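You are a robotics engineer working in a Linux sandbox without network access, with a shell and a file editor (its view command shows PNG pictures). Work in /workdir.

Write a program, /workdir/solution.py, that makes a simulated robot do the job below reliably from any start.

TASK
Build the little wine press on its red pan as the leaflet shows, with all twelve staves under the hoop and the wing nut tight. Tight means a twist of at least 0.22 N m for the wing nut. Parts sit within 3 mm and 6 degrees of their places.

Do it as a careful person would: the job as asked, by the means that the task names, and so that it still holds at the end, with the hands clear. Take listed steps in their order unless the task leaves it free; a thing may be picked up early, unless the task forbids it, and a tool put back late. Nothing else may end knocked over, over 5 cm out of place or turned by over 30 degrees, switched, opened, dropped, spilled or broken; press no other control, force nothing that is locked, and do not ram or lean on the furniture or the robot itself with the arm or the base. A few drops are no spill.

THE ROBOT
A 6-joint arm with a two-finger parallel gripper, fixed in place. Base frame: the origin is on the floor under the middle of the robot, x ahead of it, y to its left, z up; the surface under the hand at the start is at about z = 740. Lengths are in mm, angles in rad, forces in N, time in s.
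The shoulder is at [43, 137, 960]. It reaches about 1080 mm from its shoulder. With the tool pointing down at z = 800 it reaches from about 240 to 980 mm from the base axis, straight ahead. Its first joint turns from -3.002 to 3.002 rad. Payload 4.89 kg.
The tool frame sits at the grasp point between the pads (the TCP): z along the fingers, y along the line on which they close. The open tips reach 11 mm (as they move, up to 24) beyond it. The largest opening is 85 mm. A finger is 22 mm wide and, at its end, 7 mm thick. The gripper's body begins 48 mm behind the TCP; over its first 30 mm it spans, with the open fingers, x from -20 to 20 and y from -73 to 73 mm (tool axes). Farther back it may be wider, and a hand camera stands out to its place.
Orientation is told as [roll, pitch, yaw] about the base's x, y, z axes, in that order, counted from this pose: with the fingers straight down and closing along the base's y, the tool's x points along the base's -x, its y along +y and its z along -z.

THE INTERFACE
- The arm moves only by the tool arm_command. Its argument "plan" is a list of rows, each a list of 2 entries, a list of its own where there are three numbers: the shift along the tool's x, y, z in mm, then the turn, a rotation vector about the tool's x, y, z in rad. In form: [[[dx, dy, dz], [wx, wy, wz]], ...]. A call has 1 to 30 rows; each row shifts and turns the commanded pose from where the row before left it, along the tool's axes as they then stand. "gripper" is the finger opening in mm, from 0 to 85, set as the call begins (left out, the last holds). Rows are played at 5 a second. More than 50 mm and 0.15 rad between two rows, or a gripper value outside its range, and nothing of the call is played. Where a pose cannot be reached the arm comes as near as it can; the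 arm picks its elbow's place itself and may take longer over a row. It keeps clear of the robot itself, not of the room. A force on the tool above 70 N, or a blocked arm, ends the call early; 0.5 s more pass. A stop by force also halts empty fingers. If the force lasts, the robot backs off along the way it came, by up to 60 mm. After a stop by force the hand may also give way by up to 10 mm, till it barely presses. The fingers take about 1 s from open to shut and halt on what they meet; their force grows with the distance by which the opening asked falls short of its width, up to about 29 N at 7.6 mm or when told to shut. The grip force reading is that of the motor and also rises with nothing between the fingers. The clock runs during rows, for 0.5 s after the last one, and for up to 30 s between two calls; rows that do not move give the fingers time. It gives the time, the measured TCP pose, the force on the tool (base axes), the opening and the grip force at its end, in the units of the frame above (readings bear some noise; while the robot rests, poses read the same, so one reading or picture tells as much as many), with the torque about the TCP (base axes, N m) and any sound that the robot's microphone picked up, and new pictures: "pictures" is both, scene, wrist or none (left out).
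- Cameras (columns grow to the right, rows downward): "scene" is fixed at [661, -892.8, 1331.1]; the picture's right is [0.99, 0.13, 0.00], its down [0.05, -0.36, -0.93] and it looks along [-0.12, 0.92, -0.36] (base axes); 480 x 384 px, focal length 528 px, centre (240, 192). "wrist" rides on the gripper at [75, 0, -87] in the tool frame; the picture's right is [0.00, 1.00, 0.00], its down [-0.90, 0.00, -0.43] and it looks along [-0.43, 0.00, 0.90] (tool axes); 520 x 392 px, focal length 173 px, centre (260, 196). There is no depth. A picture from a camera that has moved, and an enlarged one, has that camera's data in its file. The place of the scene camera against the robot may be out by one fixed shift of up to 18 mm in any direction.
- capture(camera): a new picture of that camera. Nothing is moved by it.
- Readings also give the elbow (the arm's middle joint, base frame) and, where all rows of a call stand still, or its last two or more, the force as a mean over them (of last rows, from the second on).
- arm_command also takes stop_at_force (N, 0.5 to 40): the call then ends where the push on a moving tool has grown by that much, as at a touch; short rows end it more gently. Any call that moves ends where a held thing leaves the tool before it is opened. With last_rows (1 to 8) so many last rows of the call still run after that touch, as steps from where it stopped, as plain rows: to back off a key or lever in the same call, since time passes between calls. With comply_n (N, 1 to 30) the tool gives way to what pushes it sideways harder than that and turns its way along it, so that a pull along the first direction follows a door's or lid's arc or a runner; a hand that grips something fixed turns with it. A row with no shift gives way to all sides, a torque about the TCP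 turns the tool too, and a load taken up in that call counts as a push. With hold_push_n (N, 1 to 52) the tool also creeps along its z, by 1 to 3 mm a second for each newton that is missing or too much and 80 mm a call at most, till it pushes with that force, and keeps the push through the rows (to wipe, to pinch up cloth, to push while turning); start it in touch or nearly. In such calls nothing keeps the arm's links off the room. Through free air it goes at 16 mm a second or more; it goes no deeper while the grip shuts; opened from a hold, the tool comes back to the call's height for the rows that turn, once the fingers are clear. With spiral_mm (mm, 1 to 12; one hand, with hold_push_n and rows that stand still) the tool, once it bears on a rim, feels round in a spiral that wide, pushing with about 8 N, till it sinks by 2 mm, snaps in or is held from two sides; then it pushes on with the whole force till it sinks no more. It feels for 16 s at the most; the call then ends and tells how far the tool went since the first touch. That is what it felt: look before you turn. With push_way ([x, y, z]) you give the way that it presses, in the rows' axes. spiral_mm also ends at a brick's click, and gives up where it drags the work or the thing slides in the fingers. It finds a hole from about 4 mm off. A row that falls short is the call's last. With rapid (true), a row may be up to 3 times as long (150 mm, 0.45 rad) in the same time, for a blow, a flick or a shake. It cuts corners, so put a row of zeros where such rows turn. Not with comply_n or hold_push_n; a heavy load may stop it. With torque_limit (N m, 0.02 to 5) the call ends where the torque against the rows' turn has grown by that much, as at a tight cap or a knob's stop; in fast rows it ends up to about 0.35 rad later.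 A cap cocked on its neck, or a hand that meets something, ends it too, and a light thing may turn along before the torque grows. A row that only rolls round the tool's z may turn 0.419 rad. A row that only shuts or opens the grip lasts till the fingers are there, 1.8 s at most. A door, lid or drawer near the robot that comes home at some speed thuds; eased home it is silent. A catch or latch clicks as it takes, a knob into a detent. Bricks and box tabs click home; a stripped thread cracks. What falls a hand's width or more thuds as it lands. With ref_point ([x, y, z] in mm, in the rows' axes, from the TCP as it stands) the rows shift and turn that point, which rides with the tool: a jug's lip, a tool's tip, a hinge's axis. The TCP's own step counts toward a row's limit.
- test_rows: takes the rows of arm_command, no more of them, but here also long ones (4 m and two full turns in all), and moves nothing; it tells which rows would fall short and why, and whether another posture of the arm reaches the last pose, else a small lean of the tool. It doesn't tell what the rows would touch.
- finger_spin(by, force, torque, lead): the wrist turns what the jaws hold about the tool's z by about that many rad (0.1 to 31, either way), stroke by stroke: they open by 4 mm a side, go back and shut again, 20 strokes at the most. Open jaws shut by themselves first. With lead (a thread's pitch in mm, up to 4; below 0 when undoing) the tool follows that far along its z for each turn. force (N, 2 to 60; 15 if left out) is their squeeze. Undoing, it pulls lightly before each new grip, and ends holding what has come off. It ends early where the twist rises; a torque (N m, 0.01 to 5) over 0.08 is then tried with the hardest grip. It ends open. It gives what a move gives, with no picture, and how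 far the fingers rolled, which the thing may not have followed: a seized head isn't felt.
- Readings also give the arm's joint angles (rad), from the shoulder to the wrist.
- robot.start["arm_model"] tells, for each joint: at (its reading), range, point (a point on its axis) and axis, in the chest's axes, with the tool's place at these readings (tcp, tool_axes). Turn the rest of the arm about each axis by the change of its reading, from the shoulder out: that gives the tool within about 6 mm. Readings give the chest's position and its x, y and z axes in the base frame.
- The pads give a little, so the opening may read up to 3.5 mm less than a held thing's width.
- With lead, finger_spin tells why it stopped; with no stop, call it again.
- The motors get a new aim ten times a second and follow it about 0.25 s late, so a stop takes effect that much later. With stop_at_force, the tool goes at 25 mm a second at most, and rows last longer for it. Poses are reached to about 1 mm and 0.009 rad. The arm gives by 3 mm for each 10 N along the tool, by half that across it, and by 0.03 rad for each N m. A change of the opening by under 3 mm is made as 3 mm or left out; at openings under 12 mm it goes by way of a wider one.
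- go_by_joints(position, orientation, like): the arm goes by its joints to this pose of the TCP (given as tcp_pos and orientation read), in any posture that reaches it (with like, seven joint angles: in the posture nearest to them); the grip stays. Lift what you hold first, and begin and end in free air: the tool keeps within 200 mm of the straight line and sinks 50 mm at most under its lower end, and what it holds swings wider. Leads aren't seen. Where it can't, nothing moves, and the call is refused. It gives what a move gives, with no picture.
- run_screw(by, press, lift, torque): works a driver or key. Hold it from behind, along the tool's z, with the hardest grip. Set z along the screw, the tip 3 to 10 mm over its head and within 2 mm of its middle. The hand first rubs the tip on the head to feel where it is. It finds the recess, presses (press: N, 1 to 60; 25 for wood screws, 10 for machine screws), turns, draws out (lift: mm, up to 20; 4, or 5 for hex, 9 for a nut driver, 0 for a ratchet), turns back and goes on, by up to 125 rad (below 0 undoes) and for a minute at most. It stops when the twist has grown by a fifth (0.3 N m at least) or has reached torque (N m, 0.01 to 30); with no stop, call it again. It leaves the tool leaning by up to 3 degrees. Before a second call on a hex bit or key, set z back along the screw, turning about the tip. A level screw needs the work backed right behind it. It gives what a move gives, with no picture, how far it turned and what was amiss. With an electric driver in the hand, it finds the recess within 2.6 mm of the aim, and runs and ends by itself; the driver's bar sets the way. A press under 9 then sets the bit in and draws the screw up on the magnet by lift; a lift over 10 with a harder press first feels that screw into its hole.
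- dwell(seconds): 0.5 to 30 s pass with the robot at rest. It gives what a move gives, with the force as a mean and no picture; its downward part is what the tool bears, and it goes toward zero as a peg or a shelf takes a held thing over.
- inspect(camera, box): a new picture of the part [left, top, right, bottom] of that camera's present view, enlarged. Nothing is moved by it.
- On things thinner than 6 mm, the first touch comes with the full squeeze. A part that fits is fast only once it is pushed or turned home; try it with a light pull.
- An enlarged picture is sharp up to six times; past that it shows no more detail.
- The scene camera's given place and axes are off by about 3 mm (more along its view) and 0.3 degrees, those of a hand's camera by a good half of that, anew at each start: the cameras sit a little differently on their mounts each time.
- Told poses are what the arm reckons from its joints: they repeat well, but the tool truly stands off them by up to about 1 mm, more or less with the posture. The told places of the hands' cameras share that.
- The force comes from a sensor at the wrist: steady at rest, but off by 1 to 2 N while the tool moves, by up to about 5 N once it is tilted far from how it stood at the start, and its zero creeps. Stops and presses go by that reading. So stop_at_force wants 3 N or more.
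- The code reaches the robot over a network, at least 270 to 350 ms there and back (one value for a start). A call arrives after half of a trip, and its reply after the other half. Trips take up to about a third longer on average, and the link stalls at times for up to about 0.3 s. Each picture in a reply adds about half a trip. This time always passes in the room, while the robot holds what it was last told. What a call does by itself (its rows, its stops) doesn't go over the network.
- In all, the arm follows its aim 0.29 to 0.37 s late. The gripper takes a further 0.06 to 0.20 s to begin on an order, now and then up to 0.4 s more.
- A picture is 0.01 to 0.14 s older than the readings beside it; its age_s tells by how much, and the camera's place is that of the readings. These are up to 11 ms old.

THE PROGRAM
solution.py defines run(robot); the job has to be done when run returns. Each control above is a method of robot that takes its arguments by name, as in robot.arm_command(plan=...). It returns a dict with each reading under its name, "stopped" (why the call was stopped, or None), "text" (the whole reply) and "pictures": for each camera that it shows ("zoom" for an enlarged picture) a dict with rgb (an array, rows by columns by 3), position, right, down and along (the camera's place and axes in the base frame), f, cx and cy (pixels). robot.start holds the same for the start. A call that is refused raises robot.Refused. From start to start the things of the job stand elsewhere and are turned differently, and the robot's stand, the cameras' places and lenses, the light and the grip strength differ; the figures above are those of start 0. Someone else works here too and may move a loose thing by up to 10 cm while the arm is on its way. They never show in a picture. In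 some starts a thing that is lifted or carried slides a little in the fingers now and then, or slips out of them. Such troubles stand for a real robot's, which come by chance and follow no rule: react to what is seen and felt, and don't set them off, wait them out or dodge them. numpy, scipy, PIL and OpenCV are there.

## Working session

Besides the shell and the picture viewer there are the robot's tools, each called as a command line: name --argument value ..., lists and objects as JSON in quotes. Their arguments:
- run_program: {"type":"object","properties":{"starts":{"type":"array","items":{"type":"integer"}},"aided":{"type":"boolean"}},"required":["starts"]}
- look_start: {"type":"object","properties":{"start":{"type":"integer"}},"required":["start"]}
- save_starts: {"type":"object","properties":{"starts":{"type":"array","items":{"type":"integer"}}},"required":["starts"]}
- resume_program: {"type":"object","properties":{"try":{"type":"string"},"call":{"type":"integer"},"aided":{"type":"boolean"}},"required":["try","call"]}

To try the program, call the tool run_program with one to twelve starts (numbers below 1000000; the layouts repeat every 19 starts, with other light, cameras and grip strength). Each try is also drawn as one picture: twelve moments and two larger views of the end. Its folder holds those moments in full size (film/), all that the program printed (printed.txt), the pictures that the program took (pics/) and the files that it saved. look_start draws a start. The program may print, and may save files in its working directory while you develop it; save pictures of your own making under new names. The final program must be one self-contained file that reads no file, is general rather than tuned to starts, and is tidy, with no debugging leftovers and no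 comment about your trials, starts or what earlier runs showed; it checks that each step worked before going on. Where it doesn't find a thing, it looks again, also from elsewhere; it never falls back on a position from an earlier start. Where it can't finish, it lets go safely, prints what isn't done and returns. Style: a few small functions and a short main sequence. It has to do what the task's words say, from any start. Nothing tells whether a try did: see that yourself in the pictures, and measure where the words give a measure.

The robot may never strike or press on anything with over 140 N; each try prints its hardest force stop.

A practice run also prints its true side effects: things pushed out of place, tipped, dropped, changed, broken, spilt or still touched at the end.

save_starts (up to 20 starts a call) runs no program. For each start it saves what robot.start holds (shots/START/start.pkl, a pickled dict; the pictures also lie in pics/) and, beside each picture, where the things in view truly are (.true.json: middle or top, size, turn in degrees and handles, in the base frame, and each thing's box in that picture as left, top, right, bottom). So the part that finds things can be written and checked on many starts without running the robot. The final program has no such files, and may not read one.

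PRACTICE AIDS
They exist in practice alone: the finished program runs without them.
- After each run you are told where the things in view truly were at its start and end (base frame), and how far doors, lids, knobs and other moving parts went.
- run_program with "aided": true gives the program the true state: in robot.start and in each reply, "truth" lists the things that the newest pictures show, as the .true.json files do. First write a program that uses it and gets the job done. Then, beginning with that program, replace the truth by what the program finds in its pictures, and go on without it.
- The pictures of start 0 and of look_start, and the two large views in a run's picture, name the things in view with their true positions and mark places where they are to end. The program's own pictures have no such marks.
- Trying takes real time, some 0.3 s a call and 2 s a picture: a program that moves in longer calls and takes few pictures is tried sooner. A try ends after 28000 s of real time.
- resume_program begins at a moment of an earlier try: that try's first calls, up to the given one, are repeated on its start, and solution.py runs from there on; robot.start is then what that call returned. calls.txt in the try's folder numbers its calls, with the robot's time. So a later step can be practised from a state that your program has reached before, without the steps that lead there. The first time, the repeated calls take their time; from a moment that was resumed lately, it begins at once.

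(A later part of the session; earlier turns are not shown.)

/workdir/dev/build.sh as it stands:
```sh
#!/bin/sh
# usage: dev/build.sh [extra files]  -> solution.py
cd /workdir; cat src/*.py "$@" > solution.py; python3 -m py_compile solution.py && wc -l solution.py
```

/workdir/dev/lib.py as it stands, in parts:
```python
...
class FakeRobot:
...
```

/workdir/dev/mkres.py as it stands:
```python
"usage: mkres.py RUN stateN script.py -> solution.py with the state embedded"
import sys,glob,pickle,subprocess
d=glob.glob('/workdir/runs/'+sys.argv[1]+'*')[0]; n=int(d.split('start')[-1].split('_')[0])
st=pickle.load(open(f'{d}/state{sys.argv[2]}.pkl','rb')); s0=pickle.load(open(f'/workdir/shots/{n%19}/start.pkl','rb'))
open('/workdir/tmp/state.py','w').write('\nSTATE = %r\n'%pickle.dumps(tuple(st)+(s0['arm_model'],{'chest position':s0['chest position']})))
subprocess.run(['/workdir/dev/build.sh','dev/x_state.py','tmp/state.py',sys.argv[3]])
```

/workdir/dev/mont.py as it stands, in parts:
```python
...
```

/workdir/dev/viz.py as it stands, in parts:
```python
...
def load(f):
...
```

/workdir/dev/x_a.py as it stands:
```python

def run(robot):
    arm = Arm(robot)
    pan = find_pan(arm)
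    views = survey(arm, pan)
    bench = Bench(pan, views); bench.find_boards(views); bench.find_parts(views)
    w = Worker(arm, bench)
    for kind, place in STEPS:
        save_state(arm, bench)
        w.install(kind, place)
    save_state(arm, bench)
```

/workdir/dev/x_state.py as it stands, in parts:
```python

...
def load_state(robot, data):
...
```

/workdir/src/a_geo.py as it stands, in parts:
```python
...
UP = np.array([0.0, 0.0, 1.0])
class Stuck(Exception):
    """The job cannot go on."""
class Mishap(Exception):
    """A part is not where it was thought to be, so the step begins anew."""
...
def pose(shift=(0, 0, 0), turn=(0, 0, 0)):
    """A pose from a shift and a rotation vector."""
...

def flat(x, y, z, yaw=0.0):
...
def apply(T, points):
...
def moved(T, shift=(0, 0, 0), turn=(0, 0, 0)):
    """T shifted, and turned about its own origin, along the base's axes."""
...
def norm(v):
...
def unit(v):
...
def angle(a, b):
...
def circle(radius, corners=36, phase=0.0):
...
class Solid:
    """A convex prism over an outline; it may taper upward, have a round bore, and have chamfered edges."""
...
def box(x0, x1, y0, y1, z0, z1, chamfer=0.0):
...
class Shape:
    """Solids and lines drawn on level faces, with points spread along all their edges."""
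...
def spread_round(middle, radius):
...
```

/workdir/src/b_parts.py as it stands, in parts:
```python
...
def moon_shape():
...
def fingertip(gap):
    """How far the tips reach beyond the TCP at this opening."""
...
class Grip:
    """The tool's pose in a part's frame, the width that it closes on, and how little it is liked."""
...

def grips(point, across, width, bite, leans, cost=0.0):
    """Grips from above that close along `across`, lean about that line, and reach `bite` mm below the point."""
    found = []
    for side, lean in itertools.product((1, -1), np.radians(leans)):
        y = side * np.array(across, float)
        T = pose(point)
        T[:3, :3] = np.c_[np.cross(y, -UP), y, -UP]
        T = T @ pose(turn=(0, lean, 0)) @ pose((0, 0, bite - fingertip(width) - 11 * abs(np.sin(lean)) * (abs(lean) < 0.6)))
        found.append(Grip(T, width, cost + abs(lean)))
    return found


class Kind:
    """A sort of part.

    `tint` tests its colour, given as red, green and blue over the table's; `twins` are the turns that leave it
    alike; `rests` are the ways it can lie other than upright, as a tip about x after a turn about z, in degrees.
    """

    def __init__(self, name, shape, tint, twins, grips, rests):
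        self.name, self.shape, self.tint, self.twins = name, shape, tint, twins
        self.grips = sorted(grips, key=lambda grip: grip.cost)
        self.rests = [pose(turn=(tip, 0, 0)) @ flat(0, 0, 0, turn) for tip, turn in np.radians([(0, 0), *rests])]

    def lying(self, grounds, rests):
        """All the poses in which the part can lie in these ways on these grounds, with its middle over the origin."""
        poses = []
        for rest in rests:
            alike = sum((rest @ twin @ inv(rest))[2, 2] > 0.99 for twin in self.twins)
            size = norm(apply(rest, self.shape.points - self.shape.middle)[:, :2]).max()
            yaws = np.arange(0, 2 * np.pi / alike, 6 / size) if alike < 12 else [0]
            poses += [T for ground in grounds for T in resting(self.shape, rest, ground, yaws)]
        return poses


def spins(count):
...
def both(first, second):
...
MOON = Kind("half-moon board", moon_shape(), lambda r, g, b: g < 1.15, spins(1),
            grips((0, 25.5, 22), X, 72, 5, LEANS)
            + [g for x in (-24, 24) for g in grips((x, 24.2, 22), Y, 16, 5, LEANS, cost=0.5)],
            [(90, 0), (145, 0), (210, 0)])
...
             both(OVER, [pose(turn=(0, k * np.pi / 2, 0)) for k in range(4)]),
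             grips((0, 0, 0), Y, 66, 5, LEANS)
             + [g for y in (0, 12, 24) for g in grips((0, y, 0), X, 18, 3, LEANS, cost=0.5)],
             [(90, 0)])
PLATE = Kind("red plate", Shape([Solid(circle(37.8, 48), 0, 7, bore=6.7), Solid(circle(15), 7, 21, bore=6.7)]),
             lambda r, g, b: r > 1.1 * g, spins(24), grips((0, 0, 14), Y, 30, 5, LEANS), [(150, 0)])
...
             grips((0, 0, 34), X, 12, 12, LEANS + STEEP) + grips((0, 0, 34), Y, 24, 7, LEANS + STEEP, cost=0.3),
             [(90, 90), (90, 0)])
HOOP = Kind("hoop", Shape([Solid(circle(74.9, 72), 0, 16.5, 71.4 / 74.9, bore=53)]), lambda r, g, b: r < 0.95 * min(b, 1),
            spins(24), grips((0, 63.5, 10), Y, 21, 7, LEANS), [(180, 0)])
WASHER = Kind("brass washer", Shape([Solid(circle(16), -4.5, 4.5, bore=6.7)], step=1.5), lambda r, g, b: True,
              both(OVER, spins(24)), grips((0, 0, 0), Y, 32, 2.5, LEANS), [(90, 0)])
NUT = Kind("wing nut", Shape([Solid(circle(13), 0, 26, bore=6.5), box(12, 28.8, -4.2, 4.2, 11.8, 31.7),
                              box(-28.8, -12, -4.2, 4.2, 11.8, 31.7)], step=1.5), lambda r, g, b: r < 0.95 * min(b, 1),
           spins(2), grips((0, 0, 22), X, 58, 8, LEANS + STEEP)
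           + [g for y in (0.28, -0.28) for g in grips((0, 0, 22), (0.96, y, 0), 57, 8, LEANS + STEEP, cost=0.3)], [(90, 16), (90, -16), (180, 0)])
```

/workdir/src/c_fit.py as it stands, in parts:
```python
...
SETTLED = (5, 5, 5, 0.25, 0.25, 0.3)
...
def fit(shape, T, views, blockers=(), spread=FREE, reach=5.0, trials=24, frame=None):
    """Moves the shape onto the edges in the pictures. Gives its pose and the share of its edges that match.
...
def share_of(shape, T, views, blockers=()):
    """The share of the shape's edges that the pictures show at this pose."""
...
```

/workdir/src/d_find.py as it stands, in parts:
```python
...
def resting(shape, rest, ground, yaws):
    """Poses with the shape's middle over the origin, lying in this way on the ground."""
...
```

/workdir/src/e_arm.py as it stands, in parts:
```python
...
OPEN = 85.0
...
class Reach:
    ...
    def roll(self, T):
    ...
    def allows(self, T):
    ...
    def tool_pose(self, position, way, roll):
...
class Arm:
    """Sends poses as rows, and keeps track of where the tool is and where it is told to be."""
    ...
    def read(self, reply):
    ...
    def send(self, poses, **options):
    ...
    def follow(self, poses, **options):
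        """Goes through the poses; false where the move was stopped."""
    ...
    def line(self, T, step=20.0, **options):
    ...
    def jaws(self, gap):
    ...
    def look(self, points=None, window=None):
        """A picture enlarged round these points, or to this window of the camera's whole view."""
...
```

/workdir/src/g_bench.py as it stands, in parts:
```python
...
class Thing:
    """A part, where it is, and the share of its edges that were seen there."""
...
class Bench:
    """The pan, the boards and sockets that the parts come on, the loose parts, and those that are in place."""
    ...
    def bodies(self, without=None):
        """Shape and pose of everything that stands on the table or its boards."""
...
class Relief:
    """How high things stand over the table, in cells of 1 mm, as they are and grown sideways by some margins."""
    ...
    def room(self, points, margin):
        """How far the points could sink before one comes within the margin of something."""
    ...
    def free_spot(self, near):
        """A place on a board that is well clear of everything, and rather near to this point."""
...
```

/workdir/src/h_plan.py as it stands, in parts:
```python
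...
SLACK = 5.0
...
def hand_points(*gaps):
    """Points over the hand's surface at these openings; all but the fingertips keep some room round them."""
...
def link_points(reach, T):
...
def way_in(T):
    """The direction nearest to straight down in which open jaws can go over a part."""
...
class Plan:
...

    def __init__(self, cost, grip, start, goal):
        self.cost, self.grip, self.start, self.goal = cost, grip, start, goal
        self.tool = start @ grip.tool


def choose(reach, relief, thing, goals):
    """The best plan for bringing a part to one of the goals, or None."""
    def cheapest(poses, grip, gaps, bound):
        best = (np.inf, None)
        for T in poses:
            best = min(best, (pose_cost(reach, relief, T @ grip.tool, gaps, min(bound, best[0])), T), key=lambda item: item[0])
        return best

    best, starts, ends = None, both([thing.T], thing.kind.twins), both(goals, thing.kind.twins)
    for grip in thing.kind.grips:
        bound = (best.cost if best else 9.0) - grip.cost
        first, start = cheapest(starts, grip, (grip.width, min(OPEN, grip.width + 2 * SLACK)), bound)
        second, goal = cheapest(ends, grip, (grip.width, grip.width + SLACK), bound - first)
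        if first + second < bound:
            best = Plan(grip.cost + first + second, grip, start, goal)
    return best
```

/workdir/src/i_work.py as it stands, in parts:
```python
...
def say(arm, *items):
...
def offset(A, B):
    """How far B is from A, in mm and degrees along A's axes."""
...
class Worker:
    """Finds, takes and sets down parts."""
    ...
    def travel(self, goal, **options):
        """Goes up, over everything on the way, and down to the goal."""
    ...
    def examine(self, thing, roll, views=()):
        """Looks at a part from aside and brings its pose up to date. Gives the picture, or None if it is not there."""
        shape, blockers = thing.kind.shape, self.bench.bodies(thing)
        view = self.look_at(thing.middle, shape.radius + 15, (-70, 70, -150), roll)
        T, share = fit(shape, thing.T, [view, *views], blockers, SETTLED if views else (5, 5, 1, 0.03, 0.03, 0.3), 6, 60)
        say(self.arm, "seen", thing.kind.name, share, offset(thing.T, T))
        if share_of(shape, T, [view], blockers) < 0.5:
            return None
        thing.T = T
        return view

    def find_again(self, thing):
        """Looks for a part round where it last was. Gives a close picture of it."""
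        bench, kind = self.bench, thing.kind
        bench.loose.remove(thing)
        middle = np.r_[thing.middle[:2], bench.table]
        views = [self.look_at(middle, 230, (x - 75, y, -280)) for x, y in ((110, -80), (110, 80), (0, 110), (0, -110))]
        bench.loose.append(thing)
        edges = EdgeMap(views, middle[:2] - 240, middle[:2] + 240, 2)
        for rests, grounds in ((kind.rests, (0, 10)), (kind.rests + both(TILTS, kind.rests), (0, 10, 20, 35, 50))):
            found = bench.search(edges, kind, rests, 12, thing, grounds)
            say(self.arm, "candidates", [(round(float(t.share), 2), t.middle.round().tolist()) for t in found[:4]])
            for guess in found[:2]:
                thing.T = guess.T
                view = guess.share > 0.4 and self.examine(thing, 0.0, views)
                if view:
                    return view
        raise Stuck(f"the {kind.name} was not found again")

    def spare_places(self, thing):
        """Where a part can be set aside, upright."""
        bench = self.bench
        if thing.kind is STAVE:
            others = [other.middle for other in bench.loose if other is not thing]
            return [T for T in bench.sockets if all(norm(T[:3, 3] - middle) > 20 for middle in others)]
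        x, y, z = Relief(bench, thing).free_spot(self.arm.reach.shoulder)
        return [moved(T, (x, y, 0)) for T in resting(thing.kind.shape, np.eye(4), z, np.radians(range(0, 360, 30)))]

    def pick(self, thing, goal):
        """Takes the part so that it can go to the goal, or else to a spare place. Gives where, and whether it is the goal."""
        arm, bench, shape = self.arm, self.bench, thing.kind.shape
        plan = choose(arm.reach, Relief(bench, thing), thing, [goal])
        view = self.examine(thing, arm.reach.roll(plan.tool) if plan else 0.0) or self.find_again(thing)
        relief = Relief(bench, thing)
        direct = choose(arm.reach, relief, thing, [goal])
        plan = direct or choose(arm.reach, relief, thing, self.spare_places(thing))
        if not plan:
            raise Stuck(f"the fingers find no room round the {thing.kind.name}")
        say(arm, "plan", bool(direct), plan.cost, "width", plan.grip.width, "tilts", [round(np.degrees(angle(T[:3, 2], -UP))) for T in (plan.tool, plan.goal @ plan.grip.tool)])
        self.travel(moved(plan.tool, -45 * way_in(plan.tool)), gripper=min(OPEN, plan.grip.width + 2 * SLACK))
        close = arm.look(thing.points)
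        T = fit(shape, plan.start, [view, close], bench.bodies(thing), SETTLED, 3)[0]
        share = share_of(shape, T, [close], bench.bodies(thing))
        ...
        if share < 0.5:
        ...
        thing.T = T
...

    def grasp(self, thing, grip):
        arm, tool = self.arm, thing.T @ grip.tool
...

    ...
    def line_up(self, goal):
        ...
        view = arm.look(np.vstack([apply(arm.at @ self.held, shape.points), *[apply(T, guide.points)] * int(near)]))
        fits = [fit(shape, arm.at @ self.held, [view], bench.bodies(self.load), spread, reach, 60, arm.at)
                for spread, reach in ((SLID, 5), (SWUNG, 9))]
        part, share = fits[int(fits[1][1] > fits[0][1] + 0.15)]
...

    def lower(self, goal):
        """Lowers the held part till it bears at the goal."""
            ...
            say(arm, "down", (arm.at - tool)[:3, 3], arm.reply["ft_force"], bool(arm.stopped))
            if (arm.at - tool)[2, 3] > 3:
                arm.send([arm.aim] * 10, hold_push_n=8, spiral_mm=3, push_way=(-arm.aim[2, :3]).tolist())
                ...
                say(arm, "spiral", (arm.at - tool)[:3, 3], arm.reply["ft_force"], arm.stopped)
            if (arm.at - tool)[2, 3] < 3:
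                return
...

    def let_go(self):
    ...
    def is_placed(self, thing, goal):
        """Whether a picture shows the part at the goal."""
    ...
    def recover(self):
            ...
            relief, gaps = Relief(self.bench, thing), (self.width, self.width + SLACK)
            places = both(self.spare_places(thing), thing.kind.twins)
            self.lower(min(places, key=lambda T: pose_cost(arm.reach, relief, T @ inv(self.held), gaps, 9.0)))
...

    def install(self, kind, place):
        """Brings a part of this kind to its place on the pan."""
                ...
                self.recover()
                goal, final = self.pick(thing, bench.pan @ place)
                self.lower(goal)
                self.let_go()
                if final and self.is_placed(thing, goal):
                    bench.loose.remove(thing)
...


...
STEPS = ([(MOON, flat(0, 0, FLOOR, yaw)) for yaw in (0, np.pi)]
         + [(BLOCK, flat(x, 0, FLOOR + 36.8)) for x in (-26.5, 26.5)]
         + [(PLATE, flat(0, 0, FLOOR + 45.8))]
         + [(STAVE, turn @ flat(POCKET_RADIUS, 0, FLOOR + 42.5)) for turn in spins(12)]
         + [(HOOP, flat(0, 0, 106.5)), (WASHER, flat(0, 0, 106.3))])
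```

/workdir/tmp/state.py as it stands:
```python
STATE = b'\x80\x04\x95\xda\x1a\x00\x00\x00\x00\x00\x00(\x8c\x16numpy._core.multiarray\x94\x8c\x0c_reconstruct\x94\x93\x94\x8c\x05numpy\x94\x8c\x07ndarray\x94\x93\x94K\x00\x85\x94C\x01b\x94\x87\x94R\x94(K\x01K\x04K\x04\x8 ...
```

```bash
cd /workdir; cat >> dev/lib.py <<'E'
def offline_bench(run,n):
    d=glob.glob('/workdir/runs/'+run+'*')[0]; st=pickle.load(open(f'{d}/state{n}.pkl','rb')); s=int(d.split('start')[-1].split('_')[0])
    K={k.name:k for k in (MOON,BLOCK,PLATE,STAVE,HOOP,WASHER,NUT)}
    bench=Bench.__new__(Bench); bench.pan,bench.table,bench.boards,bench.sockets,bench.wood=st[0],st[0][2,3],st[2],st[3],st[4]
    bench.loose,bench.built=([Thing(K[n],T) for n,T in l] for l in st[5:7])
    arm=Arm(FakeRobot(s%19)); arm.mount=st[1]
    return arm,bench,Worker(arm,bench)
E
cat > tmp/t.py <<'E'
exec(open('/workdir/dev/lib.py').read())
arm,bench,w=offline_bench('014',16)
thing=[t for t in bench.loose if t.kind is STAVE][0]
T=np.array([[0.05, 0.88, 0.48, 353.96], [0.14, -0.48, 0.86, 799.33], [0.99, 0.02, -0.15, 750.16], [0.0, 0.0, 0.0, 1.0]]); T[:3,:3]=Rotation.from_matrix(T[:3,:3]).as_matrix(); thing.T=T
rel=Relief(bench,thing); reach=arm.reach
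for tw in STAVE.twins:
  for g in STAVE.grips:
    P=T@tw@g.tool; tilt=np.degrees(angle(P[:3,2],-UP))
    if tilt>70: continue
    pts=apply(P,hand_points(g.width,g.width+10))
    print(g.width,round(g.cost,2),round(tilt),'end',(T@tw)[:3,2].round(1),reach.allows(P),round(reach.roll(P),1),rel.room(pts,1).round(1),hand_points(g.width,g.width+10)[np.argmin(pts[:,2])].round(),rel.room(link_points(reach,P),12).round(),rel.room(pts-25*way_in(P),1).round(1))
E
python3 tmp/t.py; python3 dev/mont.py 3 0.8 runs/015_start57/pics/*zoom.png
```

```text
24 0.86 67 end [ 0.5  0.9 -0.1] False -3.1 -49.5 [103. -19. -76.] 41.0 -24.5
24 0.86 67 end [ 0.5  0.9 -0.1] False 0.0 -18.2 [-67.  78. -75.] 41.0 6.8
24 1.0 59 end [ 0.5  0.9 -0.1] False -3.1 -33.7 [103. -19. -76.] 71.0 -8.8
24 1.0 59 end [ 0.5  0.9 -0.1] False 0.0 -7.4 [-11.  20.  24.] 71.0 17.6
24 1.17 49 end [ 0.5  0.9 -0.1] False -3.1 -10.1 [103. -19. -76.] 107.0 14.9
24 1.17 49 end [ 0.5  0.9 -0.1] False 0.0 -7.2 [-11.  20.  24.] 107.0 17.8
24 1.31 41 end [ 0.5  0.9 -0.1] False -3.1 -6.8 [ 11. -20.  24.] 133.0 18.2
24 1.31 41 end [ 0.5  0.9 -0.1] False 0.0 -6.8 [-11.  20.  24.] 133.0 18.2
24 1.45 33 end [ 0.5  0.9 -0.1] False -3.1 -6.2 [ 11. -20.  24.] 154.0 18.8
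24 1.45 33 end [ 0.5  0.9 -0.1] False 0.0 -6.2 [-11.  20.  24.] 154.0 18.8
24 0.86 67 end [ 0.5  0.9 -0.1] False 0.0 -18.2 [-67.  78. -75.] 41.0 6.8
24 0.86 67 end [ 0.5  0.9 -0.1] False -3.1 -49.5 [103. -19. -76.] 41.0 -24.5
24 1.0 59 end [ 0.5  0.9 -0.1] False 0.0 -7.4 [-11.  20.  24.] 71.0 17.6
24 1.0 59 end [ 0.5  0.9 -0.1] False -3.1 -33.7 [103. -19. -76.] 71.0 -8.8
24 1.17 49 end [ 0.5  0.9 -0.1] False 0.0 -7.2 [-11.  20.  24.] 107.0 17.8
24 1.17 49 end [ 0.5  0.9 -0.1] False -3.1 -10.1 [103. -19. -76.] 107.0 14.9
24 1.31 41 end [ 0.5  0.9 -0.1] False 0.0 -6.8 [-11.  20.  24.] 133.0 18.2
24 1.31 41 end [ 0.5  0.9 -0.1] False -3.1 -6.8 [ 11. -20.  24.] 133.0 18.2
24 1.45 33 end [ 0.5  0.9 -0.1] False 0.0 -6.2 [-11.  20.  24.] 154.0 18.8
24 1.45 33 end [ 0.5  0.9 -0.1] False -3.1 -6.2 [ 11. -20.  24.] 154.0 18.8
24 0.58 65 end [-0.5 -0.9  0.1] True -0.0 -48.1 [103.  19. -76.] -46.0 -23.1
24 0.58 65 end [-0.5 -0.9  0.1] False 3.1 -30.9 [-67. -78. -75.] -46.0 -5.9
24 0.72 57 end [-0.5 -0.9  0.1] True -0.0 -28.8 [103.  19. -76.] -6.0 -3.8
24 0.72 57 end [-0.5 -0.9  0.1] False 3.1 -14.6 [-11. -20.  24.] -6.0 10.4
24 0.86 49 end [-0.5 -0.9  0.1] True -0.0 -14.3 [103.  19. -76.] 32.0 10.8
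24 0.86 49 end [-0.5 -0.9  0.1] False 3.1 -14.3 [-11. -20.  24.] 32.0 10.8
24 1.0 41 end [-0.5 -0.9  0.1] True -0.0 -11.3 [11. 20. 24.] 61.0 11.5
24 1.0 41 end [-0.5 -0.9  0.1] False 3.1 -11.3 [-11. -20.  24.] 61.0 11.5
24 1.17 31 end [-0.5 -0.9  0.1] True -0.0 -11.4 [11. 20. 24.] 89.0 13.0
24 1.17 31 end [-0.5 -0.9  0.1] False 3.1 -11.4 [-11. -20.  24.] 89.0 13.0
24 1.31 23 end [-0.5 -0.9  0.1] True -0.0 -9.7 [11. 20. 24.] 118.0 14.6
24 1.31 23 end [-0.5 -0.9  0.1] False 3.1 -9.7 [-11. -20.  24.] 118.0 14.6
24 1.45 16 end [-0.5 -0.9  0.1] True -0.0 -8.0 [11. 20. 24.] 143.0 16.3
24 1.45 16 end [-0.5 -0.9  0.1] False 3.1 -8.0 [-11. -20.  24.] 143.0 16.3
24 0.58 65 end [-0.5 -0.9  0.1] False 3.1 -30.9 [-67. -78. -75.] -46.0 -5.9
24 0.58 65 end [-0.5 -0.9  0.1] True -0.0 -48.1 [103.  19. -76.] -46.0 -23.1
24 0.72 57 end [-0.5 -0.9  0.1] False 3.1 -14.6 [-11. -20.  24.] -6.0 10.4
24 0.72 57 end [-0.5 -0.9  0.1] True -0.0 -28.8 [103.  19. -76.] -6.0 -3.8
24 0.86 49 end [-0.5 -0.9  0.1] False 3.1 -14.3 [-11. -20.  24.] 32.0 10.8
24 0.86 49 end [-0.5 -0.9  0.1] True -0.0 -14.3 [103.  19. -76.] 32.0 10.8
24 1.0 41 end [-0.5 -0.9  0.1] False 3.1 -11.3 [-11. -20.  24.] 61.0 11.5
24 1.0 41 end [-0.5 -0.9  0.1] True -0.0 -11.3 [11. 20. 24.] 61.0 11.5
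24 1.17 31 end [-0.5 -0.9  0.1] False 3.1 -11.4 [-11. -20.  24.] 89.0 13.0
24 1.17 31 end [-0.5 -0.9  0.1] True -0.0 -11.4 [11. 20. 24.] 89.0 13.0
24 1.31 23 end [-0.5 -0.9  0.1] False 3.1 -9.7 [-11. -20.  24.] 118.0 14.6
24 1.31 23 end [-0.5 -0.9  0.1] True -0.0 -9.7 [11. 20. 24.] 118.0 14.6
24 1.45 16 end [-0.5 -0.9  0.1] False 3.1 -8.0 [-11. -20.  24.] 143.0 16.3
24 1.45 16 end [-0.5 -0.9  0.1] True -0.0 -8.0 [11. 20. 24.] 143.0 16.3
```

View /workdir/tmp/a.png

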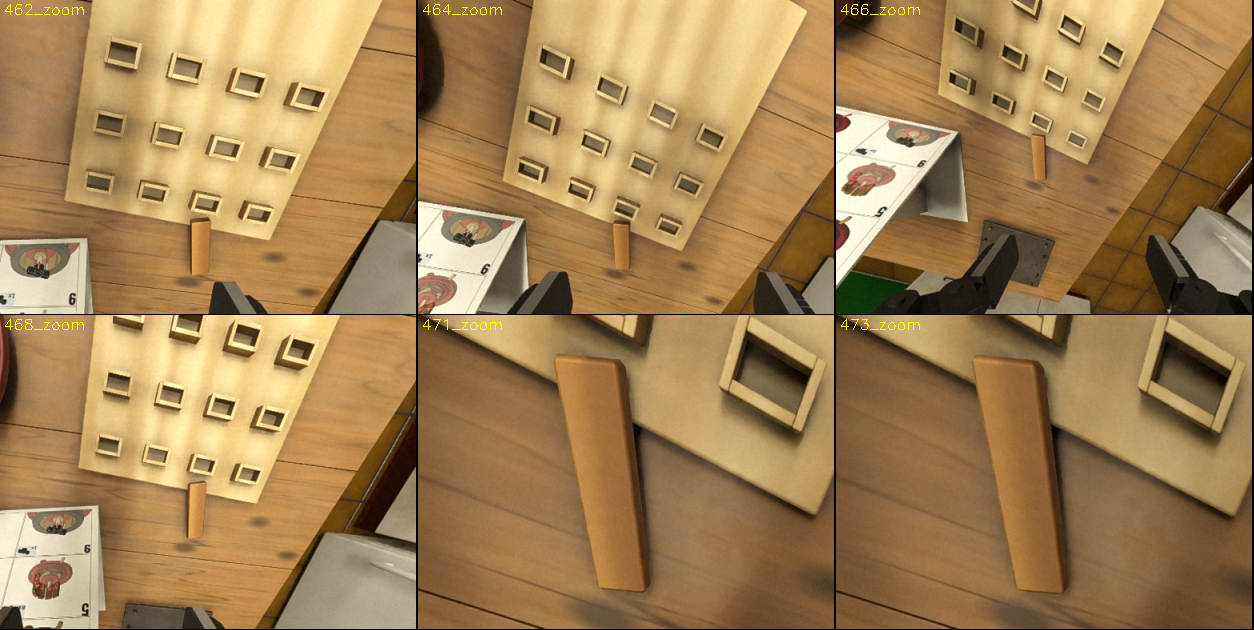

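```bash
cd /workdir; python3 - <<'E'
p='src/b_parts.py'; s=open(p).read()
a=s.index("def grips("); b=s.index("class Kind:")
s=s[:a]+'''def grips(points, up, across, width, bite, leans, cost=0.0):
    """Grips from the side `up` that close along `across`, lean about that line, and reach `bite` mm below a point."""
    found, up = [], np.array(up, float)
    for (rank, point), side, lean in itertools.product(enumerate(points), (1, -1), np.radians(leans)):
        y = side * unit(np.array(across, float))
        T = pose(point - up * (bite - 11 * abs(np.sin(lean))))
        T[:3, :3] = np.c_[np.cross(y, -up), y, -up]
        found.append(Grip(T @ pose(turn=(0, lean, 0)) @ pose((0, 0, -fingertip(width))), width, cost + 0.1 * rank + abs(lean)))
    return found


'''+s[b:]
a=s.index("X, Y = "); 
s=s[:a]+'''X, Y, Z = np.eye(3)
OVER = [np.eye(4), pose(turn=(np.pi, 0, 0))]
LEANS = (0, 8, -8, 16, -16, 24, -24, 32, -32)
STEEP = (*LEANS, 40, -40, 48, -48, 56, -56)
ALONG_STAVE = [(0, 0, z) for z in (25, 12, 0)]

MOON = Kind("half-moon board", moon_shape(), lambda r, g, b: g < 1.15, spins(1),
            grips([(0, 25.5, 22)], Z, X, 72, 5, STEEP) + grips([(x, 24.2, 22) for x in (-24, 24)], Z, Y, 16, 5, LEANS, 0.5),
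            [(90, 0), (145, 0), (210, 0)])
BLOCK = Kind("pale block", Shape([box(-9, 9, -33, 33, -9, 9, 1)]), lambda r, g, b: g > 1.03,
             both(OVER, [pose(turn=(0, k * np.pi / 2, 0)) for k in range(4)]),
             grips([(0, 0, 0)], Z, Y, 66, 5, LEANS) + grips([(0, y, 0) for y in (0, 12, 24)], Z, X, 18, 3, STEEP, 0.5),
             [(90, 0)])
PLATE = Kind("red plate", Shape([Solid(circle(37.8, 48), 0, 7, bore=6.7), Solid(circle(15), 7, 21, bore=6.7)]),
             lambda r, g, b: r > 1.1 * g, spins(24), grips([(0, 0, 14)], Z, Y, 30, 5, LEANS), [(150, 0)])
STAVE = Kind("oak stave", Shape([box(-6, 6, -12, 12, -42.5, 42.5, 1.5)]), lambda r, g, b: True, both(OVER, spins(2)),
             grips([(0, 0, 34)], Z, X, 12, 12, LEANS) + grips([(0, 0, 34)], Z, Y, 24, 7, LEANS, 0.3)
             + grips(ALONG_STAVE, X, Y, 24, 3.5, STEEP, 1) + grips(ALONG_STAVE, Y, X, 12, 7, STEEP, 1),
             [(90, 90), (90, 0)])
HOOP = Kind("hoop", Shape([Solid(circle(74.9, 72), 0, 16.5, 71.4 / 74.9, bore=53)]), lambda r, g, b: r < 0.95 * min(b, 1),
            spins(24), grips([(0, 63.5, 10)], Z, Y, 21, 7, LEANS), [(180, 0)])
WASHER = Kind("brass washer", Shape([Solid(circle(16), -4.5, 4.5, bore=6.7)], step=1.5), lambda r, g, b: True,
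              both(OVER, spins(24)), grips([(0, 0, 0)], Z, Y, 32, 2.5, LEANS), [(90, 0)])
NUT = Kind("wing nut", Shape([Solid(circle(13), 0, 26, bore=6.5), box(12, 28.8, -4.2, 4.2, 11.8, 31.7),
                              box(-28.8, -12, -4.2, 4.2, 11.8, 31.7)], step=1.5), lambda r, g, b: r < 0.95 * min(b, 1),
           spins(2), grips([(0, 0, 22)], Z, X, 58, 8, LEANS)
           + [g for s in (0.28, -0.28) for g in grips([(0, 0, 16)], (s, 0.96, 0), (0.96, -s, 0), 57, 11, STEEP, 1)],
           [(90, 16), (90, -16), (180, 0)])
'''
open(p,'w').write(s)

p='src/i_work.py'; s=open(p).read()
a=s.index("    def spare_places("); b=s.index("    def pick(")
s=s[:a]+'''    def spare_places(self, thing):
        """Lists of places where a part can be set aside: first upright, then in the other ways that it can lie."""
        bench, kind = self.bench, thing.kind
        x, y, z = Relief(bench, thing).free_spot(self.arm.reach.shoulder)
        yaws = np.radians(range(0, 360, 30))
        places = [[moved(T, (x, y, 0)) for T in resting(kind.shape, rest, z, yaws)] for rest in kind.rests]
        if kind is STAVE:
            others = [other.middle for other in bench.loose if other is not thing]
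            places[0] = [T for T in bench.sockets if all(norm(T[:3, 3] - middle) > 20 for middle in others)]
        return places

'''+s[b:]
s=s.replace('''        plan = direct or choose(arm.reach, relief, thing, self.spare_places(thing))
''','''        plan = direct or next(filter(None, (choose(arm.reach, relief, thing, goals) for goals in self.spare_places(thing))), None)
''')
s=s.replace("places = both(self.spare_places(thing), thing.kind.twins)","places = both(sum(self.spare_places(thing), []), thing.kind.twins)")
s=s.replace("(x - 75, y, -280)","(x - 75, y, -330)")
open(p,'w').write(s)
E
cat > tmp/t.py <<'E'
exec(open('/workdir/dev/lib.py').read())
arm,bench,w=offline_bench('014',16)
thing=[t for t in bench.loose if t.kind is STAVE][0]
T=np.array([[0.05, 0.88, 0.48, 353.96], [0.14, -0.48, 0.86, 799.33], [0.99, 0.02, -0.15, 750.16], [0.0, 0.0, 0.0, 1.0]]); T[:3,:3]=Rotation.from_matrix(T[:3,:3]).as_matrix(); thing.T=T
rel=Relief(bench,thing); reach=arm.reach
def show(p):
    print(p and (round(p.cost,2),p.grip.width,[round(np.degrees(angle(T[:3, 2], -UP))) for T in (p.tool, p.goal @ p.grip.tool)],[round(reach.roll(T),1) for T in (p.tool, p.goal @ p.grip.tool)],p.goal[:3,3].round()))
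for goals in [[bench.pan@STEPS[16][1]]]+w.spare_places(thing):
    t0=time.time(); show(choose(reach,rel,thing,goals)); print(time.time()-t0)
nut=[t for t in bench.loose if t.kind is NUT][0]; m=nut.middle
for rest in NUT.rests[1:3]:
  for P in resting(NUT.shape,rest,bench.table+10,np.arange(0,6.2,0.8)):
    nut.T=moved(P,(*m[:2],0)); rel=Relief(bench,nut)
    t0=time.time(); show(choose(reach,rel,nut,w.spare_places(nut)[0])); show(choose(reach,rel,nut,[bench.pan@flat(0,0,140,y) for y in np.arange(0,3.1,0.26)]));print(time.time()-t0)
E
python3 tmp/t.py
```

```text
None
0.1645948886871338
(np.float64(2.52), 24, [23, 58], [np.float64(-0.0), np.float64(-2.7)], array([178., 710., 791.]))
0.3646199703216553
(np.float64(1.18), 24, [9, 0], [np.float64(0.0), np.float64(0.0)], array([603., 152., 755.]))
0.24898838996887207
None
0.2822296619415283
(np.float64(2.42), 57, [32, 58], [np.float64(-1.9), np.float64(0.7)], array([648., 129., 749.]))
(np.float64(2.24), 57, [24, 66], [np.float64(1.4), np.float64(-0.1)], array([500., 444., 879.]))
0.31443262100219727
(np.float64(2.74), 57, [32, 58], [np.float64(-2.6), np.float64(0.7)], array([648., 129., 749.]))
(np.float64(2.46), 57, [24, 66], [np.float64(0.6), np.float64(-0.1)], array([500., 444., 879.]))
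0.31040287017822266
(np.float64(2.73), 57, [40, 50], [np.float64(-0.0), np.float64(-0.9)], array([648., 129., 749.]))
(np.float64(2.21), 57, [24, 66], [np.float64(-0.0), np.float64(-0.1)], array([500., 444., 879.]))
0.2601447105407715
(np.float64(2.5), 57, [32, 58], [np.float64(2.5), np.float64(0.7)], array([648., 129., 749.]))
(np.float64(2.21), 57, [24, 66], [np.float64(-0.7), np.float64(-0.1)], array([500., 444., 879.]))
0.31122374534606934
(np.float64(2.46), 57, [32, 58], [np.float64(1.7), np.float64(0.7)], array([648., 129., 749.]))
(np.float64(2.3), 57, [24, 66], [np.float64(-1.5), np.float64(-0.1)], array([500., 444., 879.]))
0.37420105934143066
(np.float64(2.42), 57, [32, 58], [np.float64(0.8), np.float64(0.7)], array([648., 129., 749.]))
(np.float64(2.27), 57, [24, 66], [np.float64(0.8), np.float64(0.3)], array([500., 444., 879.]))
0.36481285095214844
(np.float64(2.35), 57, [32, 58], [np.float64(-0.1), np.float64(0.7)], array([648., 129., 749.]))
(np.float64(2.21), 57, [24, 66], [np.float64(-0.1), np.float64(0.3)], array([500., 444., 879.]))
0.27570438385009766
(np.float64(2.37), 57, [32, 58], [np.float64(-1.0), np.float64(0.7)], array([648., 129., 749.]))
(np.float64(2.23), 57, [24, 66], [np.float64(-1.0), np.float64(0.3)], array([500., 444., 879.]))
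0.3342270851135254
(np.float64(2.42), 57, [32, 58], [np.float64(-1.9), np.float64(0.6)], array([648., 129., 749.]))
(np.float64(2.24), 57, [24, 66], [np.float64(1.4), np.float64(-0.1)], array([500., 444., 879.]))
0.32829809188842773
(np.float64(2.74), 57, [32, 58], [np.float64(-2.6), np.float64(0.6)], array([648., 129., 749.]))
(np.float64(2.46), 57, [24, 66], [np.float64(0.6), np.float64(-0.1)], array([500., 444., 879.]))
0.3385660648345947
(np.float64(2.72), 57, [40, 50], [np.float64(-0.0), np.float64(-0.3)], array([648., 129., 749.]))
(np.float64(2.21), 57, [24, 66], [np.float64(-0.0), np.float64(-0.1)], array([500., 444., 879.]))
0.30566906929016113
(np.float64(2.51), 57, [32, 58], [np.float64(2.5), np.float64(0.6)], array([648., 129., 749.]))
(np.float64(2.21), 57, [24, 66], [np.float64(-0.7), np.float64(-0.1)], array([500., 444., 879.]))
0.35022473335266113
(np.float64(2.46), 57, [32, 58], [np.float64(1.7), np.float64(0.6)], array([648., 129., 749.]))
(np.float64(2.3), 57, [24, 66], [np.float64(-1.5), np.float64(-0.1)], array([500., 444., 879.]))
0.3646371364593506
(np.float64(2.41), 57, [32, 58], [np.float64(0.8), np.float64(0.6)], array([648., 129., 749.]))
(np.float64(2.27), 57, [24, 66], [np.float64(0.8), np.float64(0.3)], array([500., 444., 879.]))
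0.3514821529388428
(np.float64(2.35), 57, [32, 58], [np.float64(-0.1), np.float64(0.6)], array([648., 129., 749.]))
(np.float64(2.21), 57, [24, 66], [np.float64(-0.1), np.float64(0.3)], array([500., 444., 879.]))
0.28238391876220703
(np.float64(2.37), 57, [32, 58], [np.float64(-1.0), np.float64(0.6)], array([648., 129., 749.]))
(np.float64(2.23), 57, [24, 66], [np.float64(-1.0), np.float64(0.3)], array([500., 444., 879.]))
0.3771402835845947
```

```bash
cd /workdir; cat > dev/x_r.py <<'E'

def run(robot):
    arm, bench, w = load_state(robot, STATE)
    thing = [t for t in bench.loose if t.kind is STAVE][0]
    thing.T = pose(arm.at[:3,3])
    w.install(*STEPS[16])
E
python3 dev/mkres.py 014 16 dev/x_r.py
```

```text
1164 solution.py
```

resume_program --try "014_start57" --call 409

```text
start 57: the program ran to its end; ended at 1045 s after 42 calls; force stops 0; side effects: none; picture: runs/016_start57/film.png
truly, at the start (base frame, mm): press pan middle [513.0, 454.0, 810.0], turned 129.0 degrees; oak stave middle [276.0, 797.0, 792.0], turned -49.0 degrees; oak stave middle [319.0, 748.0, 792.0], turned -49.0 degrees; oak stave middle [362.0, 699.0, 792.0], turned -49.0 degrees; oak stave middle [404.0, 650.0, 792.0], turned -49.0 degrees; oak stave middle [227.0, 754.0, 792.0], turned -49.0 degrees; oak stave middle [270.0, 705.0, 792.0], turned -49.0 degrees; oak stave middle [313.0, 656.0, 792.0], turned -49.0 degrees; oak stave middle [356.0, 607.0, 792.0], turned -49.0 degrees; oak stave middle [178.0, 711.0, 792.0], turned -49.0 degrees; oak stave middle [221.0, 662.0, 792.0], turned -49.0 degrees; oak stave middle [264.0, 613.0, 792.0], turned -49.0 degrees; oak stave middle [307.0, 564.0, 792.0], turned -49.0 degrees; half-moon board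 middle [545.0, 165.0, 766.0], turned -41.0 degrees; pale block middle [202.0, 599.0, 759.0], turned -171.0 degrees; half-moon board middle [679.0, 32.0, 766.0], turned 125.0 degrees
truly, at the end (base frame, mm): press pan middle [513.0, 454.0, 810.0], turned 129.0 degrees; oak stave middle [491.0, 503.0, 817.0], turned 9.0 degrees; oak stave middle [523.0, 501.0, 817.0], turned 159.0 degrees; oak stave middle [515.0, 523.0, 800.0], turned 64.0 degrees; oak stave middle [554.0, 430.0, 820.0], turned -55.0 degrees; oak stave middle [562.0, 480.0, 798.0], turned 23.0 degrees; oak stave middle [567.0, 413.0, 804.0], turned 173.0 degrees; oak stave middle [510.0, 386.0, 817.0], turned -170.0 degrees; oak stave middle [480.0, 389.0, 817.0], turned 159.0 degrees; oak stave middle [455.0, 407.0, 817.0], turned 129.0 degrees; oak stave middle [442.0, 435.0, 817.0], turned -81.0 degrees; oak stave middle [445.0, 466.0, 817.0], turned -111.0 degrees; oak stave middle [463.0, 491.0, 817.0], turned -141.0 degrees; half-moon board middle [480.0, 427.0, 791.0], turned 129.0 degrees; pale block middle [518.0, 423.0, 812.0], turned -51.0 degrees; half-moon board middle [521.0, 460.0, 791.0], turned -51.0 degrees
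 936 seen oak stave 0.15 [1.3, -3.1, 0.0, 0.6, 0.4, 2.8]
 951 candidates [(0.82, [281.0, 546.0, 756.0]), (0.74, [585.0, 773.0, 764.0]), (0.61, [415.0, 837.0, 730.0]), (0.56, [394.0, 849.0, 746.0])]
 957 seen oak stave 0.81 [-0.3, 0.0, -0.1, -0.1, -0.6, 1.3]
 957 plan False 3.42 width 24 tilts [40, 50]
 964 last 0.86 [-0.9, -0.0, -0.2, -0.0, 0.1, 7.2]
 971 grip 23.9 [-0.2, 0.1, 0.3, -0.0, 0.1, 0.0]
 979 held [0.68, 0.74] gap 23.9 [-0.2, 0.4, -3.7, -0.3, -0.1, -0.1] [-0.4, -0.2, 0.3]
 979 guide 0.78 [-0.2, 0.1, -0.1, -0.0, -0.0, 0.0]
 984 down [0.36, 0.51, 3.52] [-0.2, 0.2, 1.4] True
1002 spiral [0.66, 2.71, 1.62] [-2.6, -1.7, 6.4] None
1012 seen oak stave 0.87 [1.3, -0.2, -0.3, 0.1, 0.6, -0.1]
1012 plan True 0.29 width 12 tilts [1, 0]
1016 last 0.84 [0.0, -0.0, -1.8, 0.0, -0.5, 0.0]
1022 grip 12.1 [-0.1, -0.4, 1.2, -0.1, 0.1, 0.4]
1032 held [0.61, 0.7] gap 12.1 [-0.1, 0.1, 0.4, -0.1, -0.1, -0.0] [-0.4, -0.2, -0.2]
1032 guide 0.65 [-0.1, 0.1, 0.4, 0.0, 0.0, 0.0]
1040 down [0.44, 0.04, 1.9] [-0.2, 0.6, 1.0] True
1044 lies 0.86 [-0.4, 0.3, -0.0, -0.0, 0.0, -0.4]
```

View /workdir/runs/016_start57/film.png

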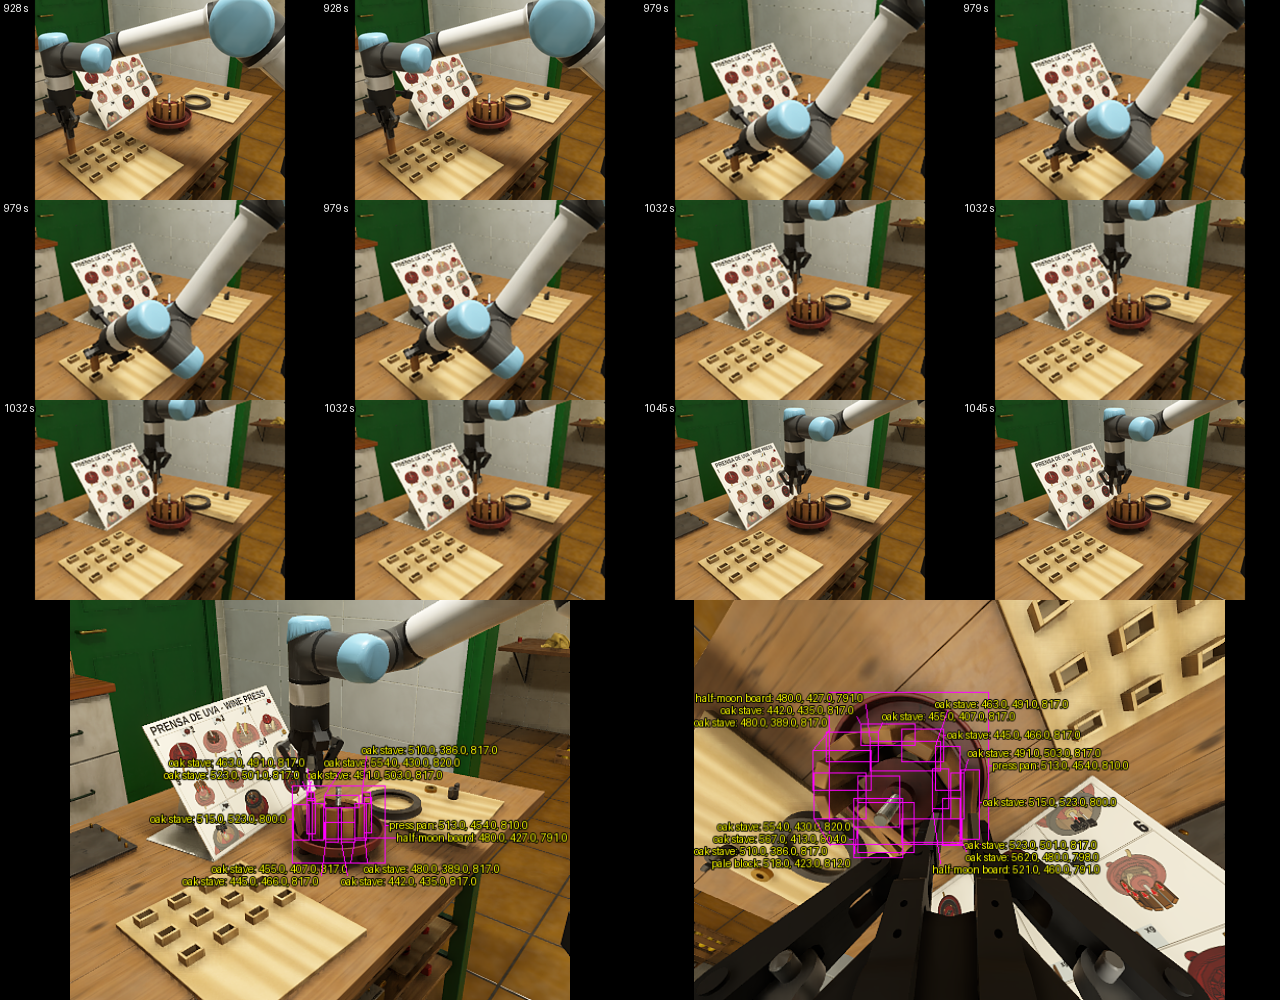

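```bash
cd /workdir; head -3 runs/016_start57/calls.txt; tail -45 runs/016_start57/calls.txt | head -8; python3 dev/mont.py 4 0.7 runs/016_start57/pics/*zoom.png
```

```text
1 0.2 s inspect
2 1.5 s inspect
3 4.8 s arm_command
407 927.7 s arm_command
408 928.1 s inspect
409 932.5 s arm_command
410 932.9 s capture
411 936.5 s arm_command
412 936.9 s inspect
413 941.0 s arm_command
414 941.4 s inspect
```

View /workdir/tmp/a.png

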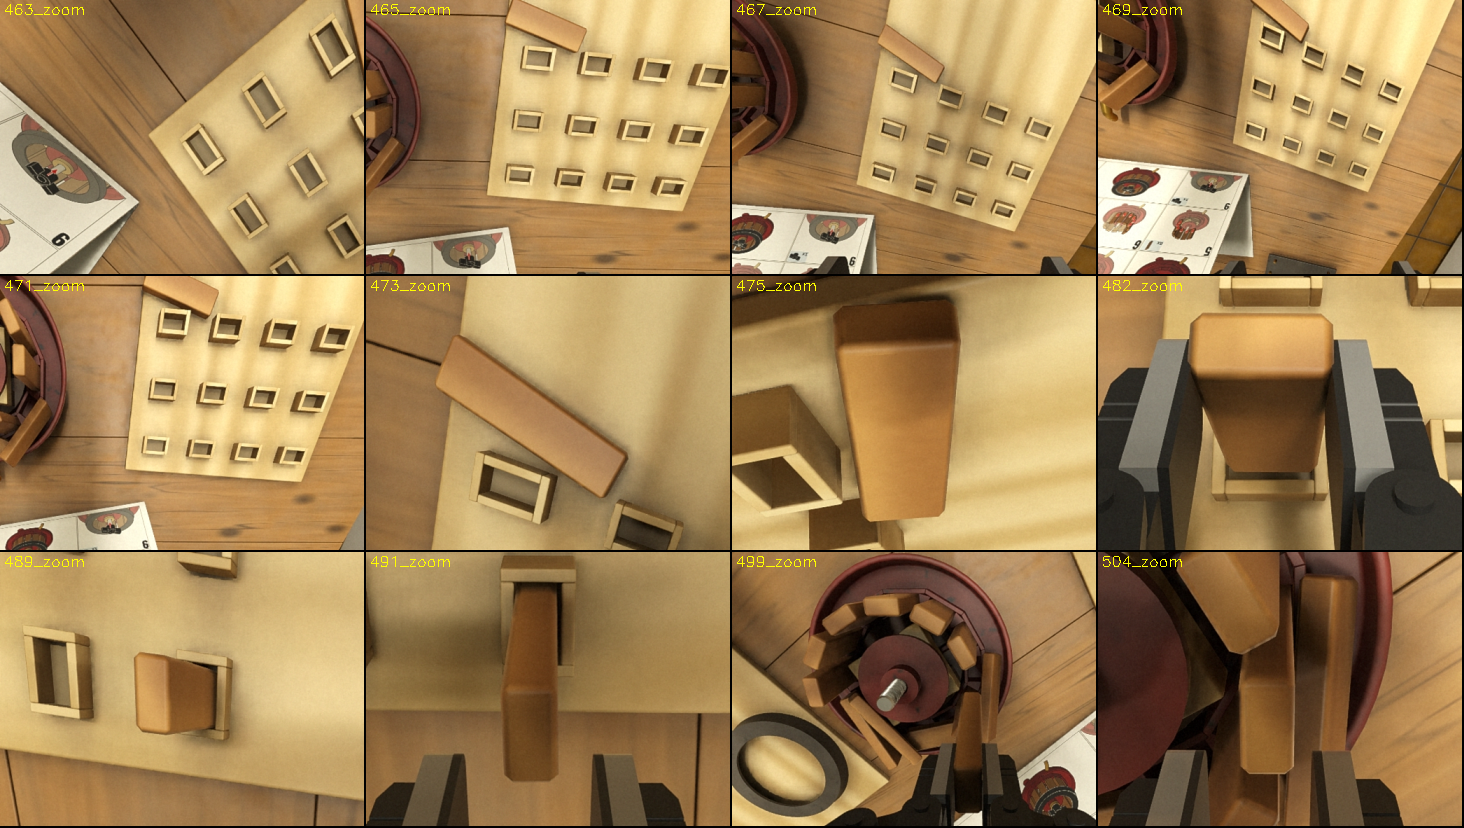

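```bash
cd /workdir; python3 - <<'E'
p='src/i_work.py'; s=open(p).read()
s=s.replace("(-70, 70, -150)","(-40, 80, -150)")
s=s.replace('''        fits = [fit(shape, arm.at @ self.held, [view], bench.bodies(self.load), spread, reach, 60, arm.at)
''','''        frame = arm.at.copy()
        frame[:3, 0], frame[:3, 2] = np.cross(frame[:3, 1], way_in(frame)), way_in(frame)
        fits = [fit(shape, arm.at @ self.held, [view], bench.bodies(self.load), spread, reach, 60, frame)
''')
s=s.replace("[2, 3] > 3:","[2, 3] > 5:").replace("[2, 3] < 3:","[2, 3] < 5:")
a=s.index("    def pick("); b=s.index("    def grasp(")
s=s[:a]+'''    def plan_for(self, thing, goals):
        """A plan that brings the part to one of the goals, or else to a spare place."""
        reach, relief = self.arm.reach, Relief(self.bench, thing)
        plan = choose(reach, relief, thing, goals)
        for places in [] if plan else self.spare_places(thing):
            plan = plan or choose(reach, relief, thing, places, final=False)
        if not plan:
            raise Stuck(f"the fingers find no room round the {thing.kind.name}")
        say(self.arm, "plan", plan.final, plan.cost, "width", plan.grip.width, "tilts", [round(np.degrees(angle(T[:3, 2], -UP))) for T in (plan.tool, plan.goal @ plan.grip.tool)])
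        return plan

    def pick(self, thing, goals):
        """Takes the part. Gives the plan for it."""
        arm, bench, shape = self.arm, self.bench, thing.kind.shape
        plan = choose(arm.reach, Relief(bench, thing), thing, goals)
        views = [self.examine(thing, arm.reach.roll(plan.tool) if plan else 0.0) or self.find_again(thing)]
        for _ in range(3):
            plan = self.plan_for(thing, goals)
            self.travel(moved(plan.tool, -45 * way_in(plan.tool)), gripper=min(OPEN, plan.grip.width + 2 * SLACK))
            views.append(arm.look(thing.points))
            T = fit(shape, plan.start, views, bench.bodies(thing), SETTLED, 3)[0]
            share = share_of(shape, T, views[-1:], bench.bodies(thing))
            say(arm, "last", share, offset(plan.start, T))
            if share < 0.5:
                raise Mishap("the part is no longer there")
            thing.T = T
            if angle(T[2, :3], plan.start[2, :3]) < 0.05 and norm((T - plan.start)[:3, 3]) < 3:
                break
        self.grasp(thing, plan.grip)
        return plan

'''+s[b:]
s=s.replace('''                goal, final = self.pick(thing, bench.pan @ place)
                self.lower(goal)
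                self.let_go()
                if final and self.is_placed(thing, goal):''','''                plan = self.pick(thing, [bench.pan @ place])
                self.lower(plan.goal)
                self.let_go()
                if plan.final and self.is_placed(thing, plan.goal):''')
open(p,'w').write(s)
p='src/h_plan.py'; s=open(p).read()
s=s.replace('''    def __init__(self, cost, grip, start, goal):
        self.cost, self.grip, self.start, self.goal = cost, grip, start, goal''','''    def __init__(self, cost, grip, start, goal, final):
        self.cost, self.grip, self.start, self.goal, self.final = cost, grip, start, goal, final''')
s=s.replace("def choose(reach, relief, thing, goals):","def choose(reach, relief, thing, goals, final=True):").replace("grip, start, goal)\n    return best","grip, start, goal, final)\n    return best")
open(p,'w').write(s)
E
cat > dev/x_nut.py <<'E'

def nut_test(robot, arm, bench, w):
    thing = [t for t in bench.loose if t.kind is NUT][0]
    tool = arm.reach.tool_pose(apply(bench.pan, (0, 0, 160)), -UP, -np.pi/2)
    goal = flat(*apply(bench.pan, (0, 0, 137)), np.arctan2(tool[1,1], tool[0,1]))
    for _ in range(3):
        plan = w.pick(thing, [goal]); w.lower(plan.goal)
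        if plan.final: break
        w.let_go()
    def show(tag): say(arm, tag, "z", arm.at[2,3]-bench.table, "nut z", (arm.at@w.held)[2,3]-bench.table, "roll", arm.reach.roll(arm.at), arm.reply["ft_force"], arm.reply["moment"], arm.gap, arm.stopped, arm.reply.get("sound"))
    show("on"); arm.look(spread_round(arm.at[:3,3], 45))
    if arm.reach.roll(arm.at) > 0:
        arm.jaws(72); arm.follow([arm.aim @ flat(0,0,0,-k*np.pi/10) for k in range(1,11)]); arm.jaws(0)
    for k in range(4):
        arm.send([arm.aim @ flat(0,0,0,k*np.pi/24) for k in range(1,25)], hold_push_n=4, torque_limit=0.3); show("turn")
        arm.aim = arm.at
        if arm.stopped: break
        arm.jaws(72); arm.look(spread_round(arm.at[:3,3], 45))
        arm.follow([arm.aim @ flat(0,0,0,-k*np.pi/10) for k in range(1,11)]); arm.jaws(0); show("grip")
    print(arm.reply["text"])
    arm.jaws(72); arm.line(moved(arm.aim, 60*UP))
E
cat >> dev/x_a.py <<'E'
    nut_test(robot, arm, bench, w)
E
dev/build.sh dev/x_state.py dev/x_nut.py dev/x_a.py
```

```text
1200 solution.py
```

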